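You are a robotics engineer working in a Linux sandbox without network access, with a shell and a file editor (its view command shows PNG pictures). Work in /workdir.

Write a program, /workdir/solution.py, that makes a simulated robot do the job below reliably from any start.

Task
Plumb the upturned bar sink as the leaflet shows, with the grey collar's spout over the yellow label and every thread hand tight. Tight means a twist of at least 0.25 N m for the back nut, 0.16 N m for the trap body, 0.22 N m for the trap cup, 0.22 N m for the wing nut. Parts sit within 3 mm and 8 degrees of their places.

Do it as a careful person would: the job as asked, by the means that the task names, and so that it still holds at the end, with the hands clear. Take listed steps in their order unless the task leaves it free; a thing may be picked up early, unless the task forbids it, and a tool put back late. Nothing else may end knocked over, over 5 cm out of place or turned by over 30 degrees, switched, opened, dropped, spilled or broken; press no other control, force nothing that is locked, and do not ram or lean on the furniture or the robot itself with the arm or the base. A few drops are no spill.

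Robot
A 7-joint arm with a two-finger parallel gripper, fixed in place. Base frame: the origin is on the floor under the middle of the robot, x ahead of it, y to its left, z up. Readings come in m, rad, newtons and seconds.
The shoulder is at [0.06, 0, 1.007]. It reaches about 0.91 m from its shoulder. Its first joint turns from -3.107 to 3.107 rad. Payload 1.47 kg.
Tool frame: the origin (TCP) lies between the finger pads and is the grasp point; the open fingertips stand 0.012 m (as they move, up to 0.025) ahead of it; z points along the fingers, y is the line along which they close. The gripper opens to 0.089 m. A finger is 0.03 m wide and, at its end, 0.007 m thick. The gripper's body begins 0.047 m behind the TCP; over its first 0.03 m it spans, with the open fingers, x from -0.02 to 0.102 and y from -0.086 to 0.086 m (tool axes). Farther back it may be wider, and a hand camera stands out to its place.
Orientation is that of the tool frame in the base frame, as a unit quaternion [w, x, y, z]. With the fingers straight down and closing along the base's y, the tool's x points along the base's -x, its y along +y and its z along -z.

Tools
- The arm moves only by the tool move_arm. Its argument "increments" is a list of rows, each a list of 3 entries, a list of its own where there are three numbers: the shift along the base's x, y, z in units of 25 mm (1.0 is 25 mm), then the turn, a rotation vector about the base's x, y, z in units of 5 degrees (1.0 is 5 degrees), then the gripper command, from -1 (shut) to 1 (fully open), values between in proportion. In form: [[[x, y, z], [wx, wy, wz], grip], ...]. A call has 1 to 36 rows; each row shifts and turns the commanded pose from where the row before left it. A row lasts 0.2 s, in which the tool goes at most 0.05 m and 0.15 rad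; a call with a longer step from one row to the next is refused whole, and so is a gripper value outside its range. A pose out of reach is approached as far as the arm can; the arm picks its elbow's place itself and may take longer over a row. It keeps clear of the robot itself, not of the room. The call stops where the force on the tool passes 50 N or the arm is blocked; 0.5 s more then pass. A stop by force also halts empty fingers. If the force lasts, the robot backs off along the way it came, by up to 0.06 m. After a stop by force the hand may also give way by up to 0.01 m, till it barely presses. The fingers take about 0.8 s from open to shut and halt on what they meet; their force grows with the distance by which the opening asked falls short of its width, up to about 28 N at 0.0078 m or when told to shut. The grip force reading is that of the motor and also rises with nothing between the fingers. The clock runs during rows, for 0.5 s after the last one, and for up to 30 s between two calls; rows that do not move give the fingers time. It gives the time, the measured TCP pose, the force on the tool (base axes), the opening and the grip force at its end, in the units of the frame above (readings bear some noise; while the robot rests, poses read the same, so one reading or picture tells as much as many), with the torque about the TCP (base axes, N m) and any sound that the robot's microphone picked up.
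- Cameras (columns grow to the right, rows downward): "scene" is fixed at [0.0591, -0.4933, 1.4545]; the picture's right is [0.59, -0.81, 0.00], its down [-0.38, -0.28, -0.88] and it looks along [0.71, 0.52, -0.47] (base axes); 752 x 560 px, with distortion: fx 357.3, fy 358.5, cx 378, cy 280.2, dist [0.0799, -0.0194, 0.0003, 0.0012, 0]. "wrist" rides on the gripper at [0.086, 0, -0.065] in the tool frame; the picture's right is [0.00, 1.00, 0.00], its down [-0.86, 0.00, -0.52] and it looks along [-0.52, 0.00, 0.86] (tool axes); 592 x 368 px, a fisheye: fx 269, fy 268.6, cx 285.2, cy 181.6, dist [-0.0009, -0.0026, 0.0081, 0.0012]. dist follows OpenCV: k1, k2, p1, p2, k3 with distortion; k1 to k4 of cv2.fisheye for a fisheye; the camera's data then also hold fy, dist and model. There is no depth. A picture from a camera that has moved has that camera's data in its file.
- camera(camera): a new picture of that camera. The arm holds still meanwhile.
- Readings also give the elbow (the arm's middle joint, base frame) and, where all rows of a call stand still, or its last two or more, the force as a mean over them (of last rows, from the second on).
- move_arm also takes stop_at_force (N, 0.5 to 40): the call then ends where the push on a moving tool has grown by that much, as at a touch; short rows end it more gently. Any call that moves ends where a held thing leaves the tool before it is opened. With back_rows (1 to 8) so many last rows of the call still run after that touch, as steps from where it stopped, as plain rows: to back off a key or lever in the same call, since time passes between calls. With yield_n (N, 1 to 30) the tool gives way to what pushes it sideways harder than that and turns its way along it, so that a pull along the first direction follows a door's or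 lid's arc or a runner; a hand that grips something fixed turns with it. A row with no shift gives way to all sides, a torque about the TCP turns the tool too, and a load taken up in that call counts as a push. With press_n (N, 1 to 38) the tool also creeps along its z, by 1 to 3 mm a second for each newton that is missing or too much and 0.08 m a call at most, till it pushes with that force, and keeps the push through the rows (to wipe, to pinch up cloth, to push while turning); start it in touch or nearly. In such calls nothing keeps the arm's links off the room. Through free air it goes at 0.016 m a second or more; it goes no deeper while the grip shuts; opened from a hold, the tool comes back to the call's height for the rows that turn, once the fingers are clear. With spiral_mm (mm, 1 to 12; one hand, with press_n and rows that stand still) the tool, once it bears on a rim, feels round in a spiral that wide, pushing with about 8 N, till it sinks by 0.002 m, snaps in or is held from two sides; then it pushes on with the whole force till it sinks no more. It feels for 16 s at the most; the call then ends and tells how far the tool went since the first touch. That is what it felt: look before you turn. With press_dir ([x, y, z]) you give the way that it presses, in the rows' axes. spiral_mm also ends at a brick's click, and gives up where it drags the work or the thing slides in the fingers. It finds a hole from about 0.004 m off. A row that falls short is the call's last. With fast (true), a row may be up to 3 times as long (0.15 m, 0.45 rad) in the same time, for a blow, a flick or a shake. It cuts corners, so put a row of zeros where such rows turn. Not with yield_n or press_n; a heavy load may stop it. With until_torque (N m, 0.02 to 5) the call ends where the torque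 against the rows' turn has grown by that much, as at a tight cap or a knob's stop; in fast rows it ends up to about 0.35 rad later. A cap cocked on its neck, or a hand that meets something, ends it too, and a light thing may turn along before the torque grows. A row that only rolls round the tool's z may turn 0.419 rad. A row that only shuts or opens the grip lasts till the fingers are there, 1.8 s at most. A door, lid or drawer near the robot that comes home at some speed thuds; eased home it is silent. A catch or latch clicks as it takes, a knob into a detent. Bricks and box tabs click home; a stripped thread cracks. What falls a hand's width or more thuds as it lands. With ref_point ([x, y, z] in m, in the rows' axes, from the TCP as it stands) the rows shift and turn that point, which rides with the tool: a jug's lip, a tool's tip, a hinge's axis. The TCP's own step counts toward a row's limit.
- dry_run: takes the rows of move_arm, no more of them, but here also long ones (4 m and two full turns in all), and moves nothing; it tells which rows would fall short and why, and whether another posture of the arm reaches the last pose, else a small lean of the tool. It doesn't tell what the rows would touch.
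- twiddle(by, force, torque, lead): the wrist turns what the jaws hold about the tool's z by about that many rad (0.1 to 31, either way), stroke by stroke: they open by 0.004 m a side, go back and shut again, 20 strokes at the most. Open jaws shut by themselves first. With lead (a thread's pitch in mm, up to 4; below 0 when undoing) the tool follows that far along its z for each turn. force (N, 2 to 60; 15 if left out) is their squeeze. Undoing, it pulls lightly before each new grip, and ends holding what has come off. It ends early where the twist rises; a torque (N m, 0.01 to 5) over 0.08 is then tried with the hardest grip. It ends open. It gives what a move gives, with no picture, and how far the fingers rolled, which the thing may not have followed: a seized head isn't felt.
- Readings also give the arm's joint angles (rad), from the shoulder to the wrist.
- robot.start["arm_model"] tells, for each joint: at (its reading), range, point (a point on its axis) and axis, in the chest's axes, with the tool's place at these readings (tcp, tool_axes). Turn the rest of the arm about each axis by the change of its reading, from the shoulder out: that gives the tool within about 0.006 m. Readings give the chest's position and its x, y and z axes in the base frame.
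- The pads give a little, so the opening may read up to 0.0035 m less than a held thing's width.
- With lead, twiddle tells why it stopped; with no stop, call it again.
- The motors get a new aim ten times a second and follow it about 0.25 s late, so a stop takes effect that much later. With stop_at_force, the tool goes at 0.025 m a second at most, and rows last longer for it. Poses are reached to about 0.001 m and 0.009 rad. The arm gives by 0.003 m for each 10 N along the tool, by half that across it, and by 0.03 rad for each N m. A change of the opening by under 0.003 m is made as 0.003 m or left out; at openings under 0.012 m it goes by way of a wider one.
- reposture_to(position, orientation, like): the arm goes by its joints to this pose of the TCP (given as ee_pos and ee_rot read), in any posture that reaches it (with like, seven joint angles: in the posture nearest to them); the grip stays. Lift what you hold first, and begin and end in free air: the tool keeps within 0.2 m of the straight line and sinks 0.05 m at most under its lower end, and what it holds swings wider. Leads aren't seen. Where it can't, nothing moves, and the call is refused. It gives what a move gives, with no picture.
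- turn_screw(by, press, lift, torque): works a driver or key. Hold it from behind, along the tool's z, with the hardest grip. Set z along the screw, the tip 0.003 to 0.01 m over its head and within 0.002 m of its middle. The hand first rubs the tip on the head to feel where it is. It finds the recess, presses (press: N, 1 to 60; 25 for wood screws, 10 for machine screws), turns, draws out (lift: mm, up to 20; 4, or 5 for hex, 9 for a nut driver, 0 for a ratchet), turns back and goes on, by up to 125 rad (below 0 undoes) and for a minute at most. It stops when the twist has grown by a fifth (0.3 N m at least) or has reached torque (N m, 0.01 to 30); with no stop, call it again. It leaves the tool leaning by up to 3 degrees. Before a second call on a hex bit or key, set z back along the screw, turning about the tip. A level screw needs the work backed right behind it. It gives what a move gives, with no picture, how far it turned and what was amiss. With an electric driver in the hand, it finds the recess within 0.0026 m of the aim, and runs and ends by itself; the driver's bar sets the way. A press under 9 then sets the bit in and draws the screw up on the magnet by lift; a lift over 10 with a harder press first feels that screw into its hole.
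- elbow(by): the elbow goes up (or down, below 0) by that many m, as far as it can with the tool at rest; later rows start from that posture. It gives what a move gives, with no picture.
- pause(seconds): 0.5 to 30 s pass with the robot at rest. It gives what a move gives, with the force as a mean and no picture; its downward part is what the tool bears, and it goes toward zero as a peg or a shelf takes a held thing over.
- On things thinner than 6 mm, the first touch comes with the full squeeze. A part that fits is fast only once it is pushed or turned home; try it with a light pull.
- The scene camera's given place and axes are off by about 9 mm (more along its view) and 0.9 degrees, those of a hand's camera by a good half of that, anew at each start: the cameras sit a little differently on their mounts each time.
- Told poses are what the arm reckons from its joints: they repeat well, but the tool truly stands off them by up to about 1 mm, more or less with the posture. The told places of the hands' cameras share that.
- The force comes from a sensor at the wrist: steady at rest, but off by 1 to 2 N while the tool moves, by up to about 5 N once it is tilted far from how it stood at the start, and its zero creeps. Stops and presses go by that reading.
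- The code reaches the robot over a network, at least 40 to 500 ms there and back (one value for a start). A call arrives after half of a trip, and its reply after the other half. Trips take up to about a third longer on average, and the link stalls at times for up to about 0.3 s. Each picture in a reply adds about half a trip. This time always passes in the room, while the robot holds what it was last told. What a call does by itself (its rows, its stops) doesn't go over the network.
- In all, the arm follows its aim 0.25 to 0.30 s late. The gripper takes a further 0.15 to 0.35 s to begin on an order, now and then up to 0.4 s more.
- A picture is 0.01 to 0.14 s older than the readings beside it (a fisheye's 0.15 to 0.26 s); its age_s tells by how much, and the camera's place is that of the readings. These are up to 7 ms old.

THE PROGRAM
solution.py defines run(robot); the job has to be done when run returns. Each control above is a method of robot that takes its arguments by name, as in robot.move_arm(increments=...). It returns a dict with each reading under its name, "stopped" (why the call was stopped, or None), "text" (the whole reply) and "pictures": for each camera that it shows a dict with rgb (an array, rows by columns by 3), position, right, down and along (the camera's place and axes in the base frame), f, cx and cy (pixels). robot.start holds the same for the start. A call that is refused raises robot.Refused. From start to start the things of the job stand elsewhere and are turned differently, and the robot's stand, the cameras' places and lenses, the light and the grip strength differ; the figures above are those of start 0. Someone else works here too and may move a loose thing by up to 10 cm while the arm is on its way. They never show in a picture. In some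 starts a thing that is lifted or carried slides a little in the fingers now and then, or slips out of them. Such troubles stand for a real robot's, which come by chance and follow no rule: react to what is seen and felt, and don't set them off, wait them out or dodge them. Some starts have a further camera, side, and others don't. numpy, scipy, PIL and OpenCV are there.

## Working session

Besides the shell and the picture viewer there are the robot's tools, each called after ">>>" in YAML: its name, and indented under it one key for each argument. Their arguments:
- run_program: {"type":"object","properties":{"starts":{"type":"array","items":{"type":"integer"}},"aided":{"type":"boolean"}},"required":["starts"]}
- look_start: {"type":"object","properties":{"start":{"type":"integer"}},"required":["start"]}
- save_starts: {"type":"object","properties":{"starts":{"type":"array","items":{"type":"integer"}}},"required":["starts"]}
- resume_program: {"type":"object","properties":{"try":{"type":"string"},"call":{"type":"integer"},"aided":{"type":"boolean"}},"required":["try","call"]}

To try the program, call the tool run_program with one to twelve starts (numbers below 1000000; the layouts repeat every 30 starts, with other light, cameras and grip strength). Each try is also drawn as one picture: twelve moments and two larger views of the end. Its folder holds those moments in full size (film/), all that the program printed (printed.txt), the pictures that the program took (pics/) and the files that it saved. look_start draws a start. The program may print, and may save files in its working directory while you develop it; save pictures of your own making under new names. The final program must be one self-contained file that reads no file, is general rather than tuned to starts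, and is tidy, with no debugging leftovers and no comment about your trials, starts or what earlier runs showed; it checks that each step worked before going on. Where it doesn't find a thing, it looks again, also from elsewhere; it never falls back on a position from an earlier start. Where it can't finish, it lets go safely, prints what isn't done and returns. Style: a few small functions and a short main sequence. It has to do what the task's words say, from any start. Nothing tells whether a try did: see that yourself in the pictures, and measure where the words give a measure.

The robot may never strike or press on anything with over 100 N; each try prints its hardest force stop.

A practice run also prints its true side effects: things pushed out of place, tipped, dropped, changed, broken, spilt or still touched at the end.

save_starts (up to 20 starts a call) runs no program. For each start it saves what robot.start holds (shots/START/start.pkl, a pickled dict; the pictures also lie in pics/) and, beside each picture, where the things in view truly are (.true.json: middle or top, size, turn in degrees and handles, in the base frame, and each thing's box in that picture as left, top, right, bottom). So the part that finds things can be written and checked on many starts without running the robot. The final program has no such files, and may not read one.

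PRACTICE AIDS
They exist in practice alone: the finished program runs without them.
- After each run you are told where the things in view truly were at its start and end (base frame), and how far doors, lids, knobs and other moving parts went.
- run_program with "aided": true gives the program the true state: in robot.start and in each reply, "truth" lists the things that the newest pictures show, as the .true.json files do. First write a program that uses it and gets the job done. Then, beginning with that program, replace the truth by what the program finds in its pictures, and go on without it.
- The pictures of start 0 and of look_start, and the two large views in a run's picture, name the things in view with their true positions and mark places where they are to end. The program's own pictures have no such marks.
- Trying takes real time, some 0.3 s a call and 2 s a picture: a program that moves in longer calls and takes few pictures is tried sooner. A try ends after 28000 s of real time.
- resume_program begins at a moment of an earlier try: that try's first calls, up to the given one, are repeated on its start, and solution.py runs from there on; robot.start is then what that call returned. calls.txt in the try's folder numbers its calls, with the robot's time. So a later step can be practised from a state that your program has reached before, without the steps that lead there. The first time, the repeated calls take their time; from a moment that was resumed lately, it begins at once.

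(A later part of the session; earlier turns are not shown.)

```bash
cd /workdir; for s in 351 347 339; do awk '/fitted back nut/{on=1} /stroke trap body/{exit} on' runs/059_start$s/log.txt | grep "^##\|line_up mov\|line_up>settle\|lower\|>grip" | grep -v "## way" | cut -c1-170 | tail -13; echo; done; grep -h "## plan trap body" runs/05[1-9]*/log.txt | sed 's/## plan trap body//; s/at \[.*\] yaw//' | cut -c1-100; sed -n '456,463p' runs/059_start331/log.txt | cut -c1-150
```

```text
597 1034.6 line_up mov [0.5873, 0.1047, 1.0081] y1.93 t0 j-1.73 F[-1.3, 0.7, -1.3] T0.0 o0.0445 g27.1 
598 1036.0 line_up mov [0.5869, 0.1044, 0.9897] y1.93 t0 j-1.73 F[-1.2, 0.7, -1.1] T0.0 o0.0445 g27.3 
599 1037.1 line_up>settle mov [0.5869, 0.1044, 0.9895] y1.93 t0 j-1.73 F[-1.1, 0.8, -1.3] T-0.01 o0.0445 g27.6 
600 1038.1 line_up>settle mov [0.5869, 0.1056, 0.9894] y1.93 t0 j-1.72 F[-1.0, 0.7, -1.4] T-0.01 o0.0445 g27.6 
601 1039.2 line_up>settle mov [0.5869, 0.1056, 0.9894] y1.93 t0 j-1.72 F[-1.1, 0.6, -1.4] T-0.01 o0.0445 g27.1 
602 1040.3 line_up>settle mov [0.5877, 0.1048, 0.9892] y1.93 t0 j-1.73 F[-0.9, 0.9, -1.5] T-0.01 o0.0445 g27.0 
603 1042.5 lower>feel mov [0.5875, 0.1047, 0.9799] y1.93 t0 j-1.73 F[-1.2, 0.2, -0.5] T-0.01 o0.0445 g26.9 STOP stopped in row 8: the force on the tool changed by as much
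604 1044.8 lower mov press_n [0.5873, 0.1053, 0.9797] y1.93 t0 j-1.72 F[-2.6, 0.6, 3.7] T-0.03 o0.0445 g27.5 
605 1048.2 lower mov press_n spiral_mm [0.5867, 0.1044, 0.9746] y1.94 t1 j-1.74 F[-1.4, 0.4, 0.3] T-0.01 o0.0445 g27.2 STOP stopped in row 3: it sank and bears again, or 
607 1052.9 let_go>grip mov [0.5887, 0.1031, 0.9742] y0.73 t1 j-0.54 F[-1.3, 0.2, -1.3] T-0.01 o0.0608 g0.2 
## track sink share=0.57 at [0.5875 0.1007 0.74  ] yaw 7.9 ERR [-0.6 -0.7  0. ] 1.9 tilt 0
613 1059.2 tighten>round_strokes>grip mov [0.5381, 0.0941, 1.0277] y0.20 t0 j-0.00 F[-0.9, 0.6, -0.8] T0.0 o0.0576 g0.0 
617 1067.2 tighten>round_strokes>grip mov [0.5872, 0.1007, 0.9731] y3.09 t0 j-2.90 F[-1.5, 0.7, -0.2] T-0.01 o0.0445 g25.0 

## plan trap body share=0.57 shift=[-1.29, -0.28, 2.0] at [0.5458 0.1409 0.9389] yaw 4.7 ERR [ 0.2  0.9 -2.1] -0.3 tilt 0
542 890.7 line_up mov [0.5566, 0.0851, 1.0069] y-1.42 t0 j1.59 F[0.7, 0.6, -0.4] T0.0 o0.0444 g27.6 
543 892.0 line_up mov [0.5569, 0.0853, 0.9889] y-1.42 t0 j1.60 F[0.6, 0.7, -0.2] T0.0 o0.0444 g27.8 
544 893.0 line_up>settle mov [0.5552, 0.085, 0.9887] y-1.42 t0 j1.59 F[0.5, 0.7, -0.5] T0.0 o0.0444 g27.3 
545 894.0 line_up>settle mov [0.5566, 0.0853, 0.9895] y-1.42 t0 j1.60 F[0.6, 0.8, -0.3] T0.0 o0.0444 g27.3 
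546 895.0 line_up>settle mov [0.5562, 0.0846, 0.9892] y-1.42 t0 j1.59 F[0.6, 0.7, -0.4] T-0.01 o0.0444 g28.0 
547 897.2 lower>feel mov [0.5562, 0.0845, 0.9799] y-1.42 t0 j1.59 F[0.8, 0.7, 0.6] T-0.01 o0.0444 g27.7 STOP stopped in row 8: the force on the tool changed by as much as
548 899.4 lower mov press_n [0.5563, 0.0844, 0.9799] y-1.42 t0 j1.59 F[-0.5, 0.3, 3.8] T0.01 o0.0444 g27.8 
549 916.4 lower mov press_n spiral_mm [0.5541, 0.0803, 0.9751] y-1.47 t1 j1.63 F[1.5, 2.2, 8.4] T0.0 o0.0444 g26.6  the tool went since the first touch: [-0.0022, -0.0043
551 922.3 let_go>grip mov [0.5521, 0.0843, 0.9768] y-2.65 t1 j2.81 F[0.6, 0.7, 0.3] T0.0 o0.0605 g0.3 
## track sink share=0.3 at [0.5594 0.0886 0.74  ] yaw 177.4 ERR [ 4.4 -2.4  0. ] -2.6 tilt 0
557 930.5 tighten>round_strokes>grip mov [0.5059, 0.0738, 1.0279] y0.16 t0 j0.00 F[0.7, 0.6, 0.5] T0.0 o0.0573 g0.0 
561 938.1 tighten>round_strokes>grip mov [0.5597, 0.0909, 0.9736] y3.07 t0 j-2.89 F[1.5, 3.4, 1.0] T0.0 o0.0439 g24.8 

## hold trap body  at [0.4743 0.0768 0.9411] yaw -174.8 ERR [-0.1  0.8  0.1] 0.2 tilt 0
## plan trap body share=0.42 shift=[-0.01, -0.08, -0.0] at [0.4742 0.0768 0.9411] yaw -174.8 ERR [-0.2  0.7  0.1] 0.2 tilt 0
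570 953.4 line_up mov [0.4545, 0.1222, 1.005] y1.98 t0 j-1.70 F[0.7, 0.1, 0.3] T0.0 o0.0439 g20.0 
571 954.7 line_up mov [0.4548, 0.1219, 0.9869] y1.98 t0 j-1.70 F[0.5, 0.2, 0.4] T-0.01 o0.0439 g20.7 
572 955.7 line_up>settle mov [0.4544, 0.1235, 0.9881] y1.98 t0 j-1.70 F[0.3, 0.1, 0.3] T-0.01 o0.0439 g20.8 
573 956.8 line_up>settle mov [0.4538, 0.1225, 0.9868] y1.98 t0 j-1.70 F[0.6, 0.2, 0.4] T0.0 o0.0439 g20.4 
574 957.8 line_up>settle mov [0.4538, 0.1226, 0.9867] y1.98 t0 j-1.70 F[0.6, 0.2, 0.3] T-0.01 o0.0439 g20.8 
575 958.8 line_up>settle mov [0.4554, 0.1229, 0.9874] y1.98 t0 j-1.70 F[0.6, 0.4, 0.4] T0.0 o0.0439 g20.6 
576 961.3 lower>feel mov [0.4543, 0.123, 0.9736] y1.98 t0 j-1.70 F[0.3, 0.2, 1.2] T0.02 o0.0436 g20.0 STOP stopped in row 8: the force on the tool changed by as much as w
578 965.8 let_go>grip mov [0.4548, 0.123, 0.9725] y0.77 t0 j-0.51 F[0.8, 0.2, 1.0] T0.01 o0.0601 g0.0 
## track sink share=0.59 at [0.4541 0.1225 0.74  ] yaw 2.2 ERR [ 0.1 -0.9  0. ] 1.2 tilt 0
583 971.7 tighten>round_strokes>grip mov [0.4068, 0.1084, 1.0279] y0.30 t0 j0.00 F[0.9, 0.4, 1.1] T0.0 o0.0601 g0.0 
591 983.9 tighten>round_strokes>grip mov [0.4538, 0.1227, 0.9736] y-3.08 t0 j-2.81 F[0.5, 0.0, 3.5] T-0.02 o0.0449 g22.3 

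 share=0.51 shift=[-0.14, 0.06, -0.0]  -177.4 ERR [-0.5  0.7  0.3] -0.4 tilt 0
 share=0.49 shift=[0.48, -0.31, 0.0]  16.6 ERR [ 0.9 -0.6 -0.2] -0.4 tilt 0
 share=0.44 shift=[0.11, -0.1, -0.0]  -174.3 ERR [-0.4  1.3  0.1] 0.7 tilt 0
 share=0.33 shift=[-0.57, -0.23, -0.0]  3.6 ERR [-0.8  0.4  0.2] -0.4 tilt 0
 share=0.36 shift=[0.36, 0.03, -0.0]  97.3 ERR [ 1.4 -0.1 -0.2] 0.3 tilt 0
 share=0.46 shift=[-1.07, 0.41, 2.0]  94.2 ERR [-0.3 -0.9 -2. ] -1.8 tilt 0
 share=0.44 shift=[0.24, -0.49, 0.0]  176.6 ERR [-0.5  2.1 -0.1] -0.4 tilt 0
 share=0.47 shift=[-0.45, 0.2, -0.0]  98.3 ERR [ 1.   0.3 -0.5] -0.7 tilt 0
 share=0.4 shift=[0.07, 0.86, -0.0]  91.9 ERR [ 0.9 -1.3 -0.5] 0.9 tilt 0
 share=0.54 shift=[-0.1, 0.52, -0.0]  4.8 ERR [-0.7 -0.9 -0.1] 0.8 tilt 0
 share=0.45 shift=[0.93, 0.49, -0.0]  94.2 ERR [ 1.  -0.1  0.4] 0.2 tilt 0
 share=0.41 shift=[0.13, -0.02, -0.0]  106.0 ERR [0.4 0.8 0.2] -0.0 tilt 0
 share=0.38 shift=[-0.28, -0.02, 0.0]  4.6 ERR [-0.2 -0.3 -0.1] 0.6 tilt 0
 share=0.51 shift=[0.29, -0.21, -0.0]  -172.8 ERR [-0.9  1.   0.2] 0.2 tilt 0
 share=0.43 shift=[0.49, -0.42, 0.0]  87.9 ERR [ 1.2  1.2 -0.1] -0.1 tilt 0
 share=0.48 shift=[-0.15, -0.67, 0.0]  -10.2 ERR [-0.6  0.6  0.5] -0.2 tilt 0
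 share=0.3 shift=[-1.44, 0.2, 0.0]  92.5 ERR [ 3.2 -0.5  2.8] -3.5 tilt 5
 share=0.37 shift=[0.87, 0.5, -0.0]  94.0 ERR [ 1.  -0.1 -0.2] 0.0 tilt 0
 share=0.44 shift=[0.81, 0.6, 0.0]  94.4 ERR [ 1.  -0.2 -0.4] 0.4 tilt 0
 share=0.39 shift=[1.03, -0.7, 0.0]  97.3 ERR [3.1 0.9 2. ] -1.7 tilt 4
 share=0.45 shift=[0.39, 0.0, -0.0]  92.5 ERR [ 1.   0.2 -0.2] 0.5 tilt 0
 share=0.41 shift=[0.4, -0.28, -0.0]  93.0 ERR [ 1.  -0.7 -0.3] -0.0 tilt 0
 share=0.49 shift=[-1.29, 0.14, 2.0]  -90.3 ERR [-1.3  0.1 -2.2] -1.3 tilt 0
 share=0.4 shift=[0.4, 0.17, 2.0]  95.4 ERR [ 1.5  0.8 -0. ] -2.6 tilt 2
 share=0.59 shift=[-1.31, 0.35, 2.01]  -88.6 ERR [ 0.6 -0.3 -2.1] -0.6 tilt 0
 share=0.48 shift=[0.5, -0.25, -0.0]  -177.2 ERR [-0.1  1.  -0.5] 0.8 tilt 0
 share=0.41 shift=[-0.08, 0.25, -0.0]  17.5 ERR [ 0.  -1.  -0.5] 0.5 tilt 0
 share=0.42 shift=[-0.01, -0.08, -0.0]  -174.8 ERR [-0.2  0.7  0.1] 0.2 tilt 0
 share=0.39 shift=[-0.39, -0.5, -0.0]  4.1 ERR [-1.  -0.2  0. ] 0.1 tilt 0
 share=0.38 shift=[-0.53, -0.37, 3.99]  177.8 ERR [ 0.1  2.3 -1.3] -2.2 tilt 3
 share=0.57 shift=[-1.29, -0.28, 2.0]  4.7 ERR [ 0.2  0.9 -2.1] -0.3 tilt 0
 share=0.66 shift=[-1.15, 0.22, 2.0]  -173.0 ERR [ 0.4 -1.9 -1.4] 0.0 tilt 0
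 share=0.59 shift=[-1.43, -0.23, 2.0]  -169.7 ERR [ 0.3 -1.8 -2.2] 0.3 tilt 0
 share=0.39 shift=[0.13, -0.51, 0.0]  -8.8 ERR [-0.  -0.6 -0.2] 0.2 tilt 0
369 733.6 aim_spout>travel mov [0.4729, 0.2722, 0.9506] y1.58 t0 j-1.00 F[0.1, -0.2, -1.0] T0.0 o0.0708 g0.0 
370 aim_spout camera
## spout overflow collar share=0.49 off=-0.8 at [0.4728 0.273  0.845 ] yaw 90.0 ERR [-0.5  1.  -0. ] -1.0 tilt 0
371 740.7 aim_spout>feel mov [0.4737, 0.2724, 0.8695] y1.57 t0 j-0.99 F[-0.1, -0.3, -0.6] T0.0 o0.0708 g0.1 
372 742.9 aim_spout>grip mov [0.4738, 0.2725, 0.87] y1.57 t0 j-0.99 F[0.2, -0.3, -0.1] T0.0 o0.056 g26.3 
373 744.0 aim_spout>roll mov [0.4737, 0.2724, 0.87] y1.58 t0 j-1.00 F[-0.1, -0.3, -0.3] T-0.01 o0.056 g26.9 
374 746.0 aim_spout>grip mov [0.4735, 0.2727, 0.8696] y1.58 t0 j-1.00 F[0.1, 0.0, -0.8] T-0.01 o0.0708 g0.1 
375 note camera
```

```bash
cd /workdir && wc -l src/* && cat src/6_fit.py
```

```text
  348 src/1_model.py
  190 src/2_sight.py
  191 src/3_arm.py
  234 src/4_bench.py
  308 src/5_pick.py
  360 src/6_fit.py
 1631 total


# ---------------------------------------------------------------- fitting

ATTEMPTS = 8
FIRST_STROKE = 1.2      # turned under a light push, so that a thread catches
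FORK = 0.013            # opening of the fingers astride the wing nut's wings
FORK_PLAY = 0.3         # by which the hand then leads the wings
HUB_SECTOR = 0.75       # a hand on the wing nut's hub clears the bowl within this turn from the sink's long axis
LAST_STRETCH = 2.4      # of a thread, in which the twist may rise
HOOK_SLANT = 0.18       # of a rubber ring that is hooked over its post
PUSHES = [(0, 22), (1.57, 25), (0.8, 30), (-0.8, 38)]      # turn of the hand, force


def facings(bench, step):
    """Yaws in which the hand may work at a step's place, the best first: at the tail, the way that a held part is going."""
    sink = bench.poses[SINK]
    if step.part is WING_NUT:
        return heading(sink) + FIRST_STROKE - HUB_SECTOR + np.array([0, np.pi])
    if step.post:
        return heading(sink) + np.array([0, -0.1, 0.1, -0.2, 0.2, -0.3, 0.3, -0.45, 0.45])
    way = (sink - bench.arm.aim)[:3, 3] * bool(bench.held)
    return sorted(bench.arm.bearing(sink[:3, 3]) + np.array([0, 0.6, -0.6, 1.2, -1.2, 1.8, -1.8]), key=lambda yaw: -way @ frame((), yaw)[:3, 0])


def roomiest(bench, step, tools, width, turns=(0,)):
    """Of some poses, the first that the arm reaches with room for the hand and for some turns of the wrist, or None."""
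    arm, but = bench.arm, () if step.post else (SINK,)
    tools = [tool for tool in tools if arm.reaches(tool) and max(abs(arm.posture(tool)[6] + turns)) < WRIST_LIMIT + 0.05]
    rooms = [min(bench.clearance(arm.balls(tool, width) + (0, 0, 0.005, 0), but), 0.006) for tool in tools]
    return tools[np.argmax(rooms)] if tools and max(rooms) > -0.002 else None


def approach(bench, step, hold, spare=0.0):
    """The tool pose at which the held part comes to rest on its place with some turn of the wrist to spare, or None."""
    foot = bench.post(step, step.rests)
    if step.yaw is None:
        tools = [hold.tool(foot, yaw) for yaw in facings(bench, step)]
    else:
        tools = [frame(foot, heading(bench.poses[SINK]) + step.yaw) @ inv(hold.inside)]
    return roomiest(bench, step, tools, hold.opening, (-spare, FIRST_STROKE * bool(step.turn) + spare))


def sight_post(bench, step, tool, mouth):
    """Come to over a tool pose at a step's place and follow the sink by a mouth there. Gives the picture."""
    if step.post and not bench.held:
        bring(bench, raised(tool, bench.cruise(0) - tool[2, 3]))
        bench.track_sink(bench.look(), mouth)
        bench.arm.move(tool)
    else:
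        bring(bench, tool if step.post else tool @ frame((-0.05, 0, 0)))
    view = bench.look()
    bench.track_sink(view, mouth)
    return view


def line_up(bench, step):
    """Carry the held part to just over its place. Gives the pose at which it will rest."""
    arm, hold = bench.arm, bench.held
    goal = approach(bench, step, hold)
    if goal is None:
        raise Trouble("the hand finds no room at its place")
    check_hold(bench, sight_post(bench, step, raised(goal, step.rim - step.rests + 0.045), step.mouth))
    if step.yaw is None:
        goal = hold.tool(bench.post(step, step.rests), heading(goal))
    else:
        goal = frame(bench.post(step, step.rests), heading(bench.poses[SINK]) + step.yaw) @ inv(hold.inside)
    if step.part.soft:
        goal = hooked(goal, hold)
    arm.move(raised(goal, step.rim - step.rests + 0.025), step=0.015)
    above = raised(goal, step.rim - step.rests + 0.007 + 0.005 * step.part.soft)
    arm.move(above, step=0.01, stop_at_force=5)
    arm.settle(above, hold.inside[:3, 3])
    return goal


def lower(bench, step, goal):
    """Let a rigid part down over its post, feeling for the way if it catches."""
    arm, hold = bench.arm, bench.held

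    def high():
        return (arm.pose @ hold.inside)[2, 3] > step.rests + 0.002

    arm.feel(goal, step=0.002)
    if high():
        arm.send((0, 0, 0), (0, 0, 0), 8, press_n=4)
    if high() and (arm.pose @ hold.inside)[2, 3] > step.rim - 0.004:
        arm.send((0, 0, 0), (0, 0, 0), 3, press_n=8, spiral_mm=3)
    if high():
        arm.feel(raised(arm.pose, goal[2, 3] - arm.pose[2, 3] - 0.003), 10, step=0.002)
    if high():
        raise Trouble("it does not go down over its place")
    felt = (arm.pose @ hold.inside)[:2, 3] - bench.post(step, 0)[:2]
    bench.poses[SINK] = frame(felt) @ bench.poses[SINK]


def hooked(tool, hold):
    """The tool pose that slants a ring about its middle, its free side low and a little beyond the post."""
    side = np.sign(hold.inside[1, 3])
    middle = frame(hold.inside[:3, 3])
    return tool @ middle @ frame((0, 0.002 * side, 0), 0, 0, HOOK_SLANT * side) @ inv(middle)


def hook_on(bench, step, goal):
    """Lower a slanted rubber ring till the finger in it is on the rim, and draw its free side against the post."""
    arm, hold = bench.arm, bench.held
    back = unit((goal[:3, 3] - carry(goal, hold.inside[:3, 3] * (0, 1, 0))) * (1, 1, 0))
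    arm.feel(raised(goal, -0.005), 3, step=0.002)
    note("hook", step.part, arm.pose @ hold.inside)
    if (arm.pose @ hold.inside)[2, 3] > step.rim + 0.002:
        raise Trouble("it does not go over its post")
    arm.go(frame(0.003 * back) @ raised(goal, (arm.pose - goal)[2, 3]), step=0.001)
    arm.feel(raised(arm.aim, -0.003), 3, step=0.002)
    note("hook", step.part, arm.pose @ hold.inside)


def put_on(bench, step):
    """Bring a step's part onto its post, start its thread if it has one, and let go."""
    arm = bench.arm
    fetch(bench, step)
    goal = line_up(bench, step)
    (hook_on if step.part.soft else lower)(bench, step, goal)
    if step.turn:
        foot = carry(arm.pose, bench.held.inside[:3, 3]) - arm.pose[:3, 3]
        arm.roll(FIRST_STROKE, 0.12, press_n=4, until_torque=0.15, ref_point=foot.tolist())
    bench.turned = FIRST_STROKE
    let_go(bench)


def foot_height(bench, step):
    """How far down its thread a part has come."""
    return step.rests + (step.seat - step.rests) * min(bench.turned / step.turn, 1) if step.turn else step.seat


def look_again(bench, step):
    """Follow the sink with the part on its post. Gives the picture."""
    arm, part, foot = bench.arm, step.part, foot_height(bench, step)
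    top = max(step.rim + 0.005, foot + part.height)
    tool = roomiest(bench, step, [hand(bench.post(step, top + 0.065), yaw) for yaw in facings(bench, step)], arm.width)
    if tool is None:
        raise Trouble("the hand finds no room at its place")
    mouth = step.mouth if part.crown is None else placed(part.crown, frame((0, 0, foot - TABLE)))
    return sight_post(bench, step, tool, mouth)


def aim_spout(bench, step):
    """Look where the collar's spout points, and turn the collar till it is over the label."""
    arm, part, yaw = bench.arm, step.part, heading(bench.poses[SINK]) + step.yaw
    place, opening = bench.post(step, step.seat + part.tips + tip(part.width)), part.width + 0.015
    grip = roomiest(bench, step, [hand(place, yaw + turn) for turn in (0, 0.25, -0.25, 0.5, -0.5)], opening, (-0.25, 0.25))
    if grip is None:
        raise Trouble("the hand finds no room at its place")
    for _ in range(5):
        arm.travel(raised(grip, 0.08), bench.cruise(), opening)
        pose, share = trace(bench.look(), part.outline, frame(bench.post(step, step.seat), yaw), 0.003, np.arange(-0.5, 0.5, 0.03))
        off = np.clip(wrap(heading(pose) - yaw), -0.25, 0.25)
        note("spout", part, pose, share=share, off=np.degrees(off))
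        if arm.feel(grip @ frame((), -off)) or not arm.clamp(part.width) or share < 0.25:
            raise Trouble("it is not on its seat")
        arm.roll(off, 0.05)
        arm.grip(opening)
        if abs(off) < 0.05:
            return
    raise Trouble("its spout does not come over the label")


def push_home(bench, step):
    """Push a part down with the fingertips until it is felt on its seat, harder and from other sides if it sticks."""
    arm, part, facing = bench.arm, step.part, heading(bench.arm.aim)
    top = step.seat + part.height
    for turn, force in PUSHES:
        sides = [hand(bench.post(step, top + tip(step.push)), facing + turn * part.soft - flip) for flip in (0, np.pi)]
        goal = roomiest(bench, step, sorted(sides, key=lambda side: abs(wrap(heading(side) - facing))), step.push)
        if goal is None:
            continue
        clear = raised(goal, max(step.rim - top, 0) + 0.015)
        arm.roll(arm.posture(goal)[6] - arm.joints[6])
        arm.move(clear, step.push, still=2)
        arm.settle(clear, (0, 0, 0))
        arm.feel(raised(goal, -0.0004 * force - 0.002), force)
        over = arm.pose[2, 3] - tip(arm.opening) - top
        note("push", part, arm.pose, over=1000 * over)
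        if arm.go(clear, step.push + 0.012, step=0.015):
            arm.move(clear, step=0.015)
        if abs(over) < 0.0022:
            return
        if over < 0:
            raise Trouble("it is not on its post")
    raise Trouble("it does not go down to its seat")


def stroke(bench, step, zero, length):
    """Turn on by a length or to the wrist's limit: briskly up to the thread's last stretch, then slowly, and in small
    steps once the twist rises. Tells whether the thread is tight."""
    arm, end, opening = bench.arm, bench.turned + length, bench.arm.opening
    lead, small_steps = (step.rests - step.seat) / step.turn, 0
    free_run = min(step.turn - LAST_STRETCH - bench.turned, length, WRIST_LIMIT - arm.joints[6])
    if free_run > 0.2:
        bench.turned += arm.roll(free_run, 0.25, lead, until_torque=0.15)
    for _ in range(60):
        room = min(end - bench.turned, WRIST_LIMIT - arm.joints[6])
        slipped, tight = arm.opening < opening - 0.006, arm.twist - zero >= step.twist
        if slipped or tight or room < 0.05:
            return tight and not slipped
        small_steps = 6 if arm.stopped or arm.twist - zero > 0.09 else small_steps - 1
        if small_steps > 0:
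            bench.turned += arm.roll(0.03, still=2)
        else:
            bench.turned += arm.roll(min(room, 2.3), 0.065, lead, until_torque=0.08)
    return False


def round_strokes(bench, step):
    """Turn the open hand back, grip a round part and turn it on, again and again. Tells each time whether it is tight."""
    arm, part = bench.arm, step.part
    arm.grip(part.width + 0.013)
    while True:
        arm.roll(-WRIST_LIMIT - arm.joints[6])
        goal = hand(bench.post(step, foot_height(bench, step) + part.tips + tip(part.width)), heading(arm.aim))
        arm.move(raised(goal, max((arm.aim - goal)[2, 3], 0)))
        arm.move(goal, stop_at_force=6)
        arm.settle(goal, (0, 0, 0))
        zero = arm.twist
        if not arm.clamp(part.width):
            raise Trouble("it is not on its place")
        tight = stroke(bench, step, zero, 2 * WRIST_LIMIT)
        note("stroke", step.part, arm.pose, turned=bench.turned, twist=arm.twist - zero)
        arm.grip(part.width + 0.013)
        yield tight


def find_wings(bench, step, view):
    """The yaw of the wing nut on its stud."""
    part = step.part
    seen = trace(view, part.outline, frame(bench.post(step, foot_height(bench, step))), 0.003, part.yaws(0.1))[0]
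    note("wings", part, seen)
    if likeness([view], bench.white_point, part.colour, placed(circle(0.0067, 0.011), seen)[None, :, :3]).mean() < 0.1:
        raise Trouble("it is not on its post")
    return heading(seen)


def go_astride(bench, step, yaws, opening, tips):
    """Lift the fingers over the wing nut, turn back and let their tips down to a height in the first of some yaws in
    which they pass its wings. Gives the twist that the free hand reads."""
    arm, foot = bench.arm, foot_height(bench, step)
    high, low = (bench.post(step, foot + z + tip(opening)) for z in (0.0255, tips))
    arm.move(raised(arm.aim, max(high[2] - arm.aim[2, 3], 0)))
    start = (arm.joints[6] + wrap(heading(arm.pose) - yaws[0]) + WRIST_LIMIT) % np.pi - WRIST_LIMIT
    arm.roll(start - arm.joints[6])
    for yaw in heading(arm.aim) + np.subtract(yaws, yaws[0]):
        arm.move(hand(high, yaw), opening, still=2, stop_at_force=8)
        zero = arm.twist
        if not arm.feel(hand(low, yaw)) or arm.pose[2, 3] < low[2] + 0.002:
            return zero
    raise Trouble("the fingers do not go astride its wings")


def wing_strokes(bench, step, wings):
    """Spin the wing nut, whose wings lie along some yaw, with the fingertips loosely astride them; in the last stretch,
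    grip its hub wherever the bowl leaves room. Tells after each stroke whether it is tight."""
    arm, part = bench.arm, step.part
    entry, opening = heading(bench.poses[SINK]) + HUB_SECTOR, part.width + 0.007
    while True:
        free_run = max(step.turn - LAST_STRETCH - bench.turned, 0)
        room = (wings - FORK_PLAY - entry + 2 * HUB_SECTOR) % np.pi
        if free_run or not 0.2 < room < 2 * HUB_SECTOR + 0.1:
            zero = go_astride(bench, step, wings - np.array([0, 0.3, 0.6, -0.3, -0.6]), FORK, 0.0125)
            least = free_run + FORK_PLAY
            tight = stroke(bench, step, zero, least + (heading(arm.pose) - least - entry) % np.pi)
            note("stroke", step.part, arm.pose, turned=bench.turned, twist=arm.twist - zero)
            bench.turned += arm.roll(-FORK_PLAY)
            wings = heading(arm.pose)
        else:
            zero = go_astride(bench, step, [wings - FORK_PLAY], opening, part.tips)
            if not arm.clamp(part.width):
                raise Trouble("it is not on its post")
            seating = arm.roll(room, 0.13, until_torque=0.15)
            bench.turned += seating
            tight = stroke(bench, step, zero, room - seating)
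            note("stroke", step.part, arm.pose, turned=bench.turned, twist=arm.twist - zero, hub=wrap(2 * (heading(arm.pose) - entry + HUB_SECTOR)) / 2)
            arm.grip(opening)
            wings = heading(arm.pose) + FORK_PLAY
        yield tight


def tighten(bench, step, view):
    """Screw a part down stroke by stroke until the wrist feels the twist asked."""
    strokes = wing_strokes(bench, step, find_wings(bench, step, view)) if step.part is WING_NUT else round_strokes(bench, step)
    limit, tight = max(bench.turned, step.turn) + 10, False
    for tight in islice(strokes, 25):
        if tight or bench.turned > limit:
            break
    if not tight or bench.turned < 0.75 * step.turn:
        raise Trouble("its thread does not run to a tight seat")


def finish(bench, step):
    """Bring a part that is on its post to its seat."""
    bench.top = max(bench.top, step.rests + step.part.height)
    view = look_again(bench, step)
    if step.part is COLLAR:
        aim_spout(bench, step)
    if step.push:
        push_home(bench, step)
    if step.turn:
        tighten(bench, step, view)


def free_hand(bench):
    arm = bench.arm
    arm.aim = arm.pose
    if bench.held and arm.holds:
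        set_aside(bench)
    elif arm.holds:
        arm.grip(arm.opening + 0.012)
    bench.held = None


def fit(bench, step):
    """Do a step. After any trouble, look at the whole table again. A part that was let go on its post is twice taken
    to be there, and so is one that lies nowhere else."""
    bench.turned, bench.in_vain, bench.missed, bench.before, bench.after, on_post = 0.0, [], [], [], [], 0
    for attempt in range(ATTEMPTS):
        try:
            if attempt or not bench.form(step.part):
                free_hand(bench)
                bench.survey((0, 0.12, -0.12)[attempt % 3], step.part if attempt and not bench.form(step.part) else None)
            if not on_post and (bench.form(step.part) or seek(bench, step)):
                put_on(bench, step)
                on_post = 2
            finish(bench, step)
        except (Trouble, bench.arm.robot.Refused) as trouble:
            print(f"{step.part.name}: {trouble}")
            on_post = max(on_post - 1, 0)
        else:
            bench.loose.remove(step.part)
            bench.stack.append((step.plan, step.seat + step.part.height))
            note("fitted", step.part, None)
            return True
    return False


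def withdraw(bench):
    """Put down whatever is still held, and lift the hand clear."""
    arm = bench.arm
    try:
        free_hand(bench)
    except (Trouble, arm.robot.Refused):
        arm.feel(raised(arm.pose, TABLE - arm.pose[2, 3]), 3, step=0.02)
        arm.grip(arm.opening + 0.012)
    for pose in arm.way_up(arm.pose, bench.cruise(0.06)):
        arm.go(pose)


def run(robot):
    bench, to_do = Bench(Arm(robot)), list(STEPS)
    while to_do and fit(bench, to_do[0]):
        to_do.pop(0)
    withdraw(bench)
    print(f"Not done: {', '.join(step.part.name for step in to_do)}" if to_do else "All parts are fitted.")
```

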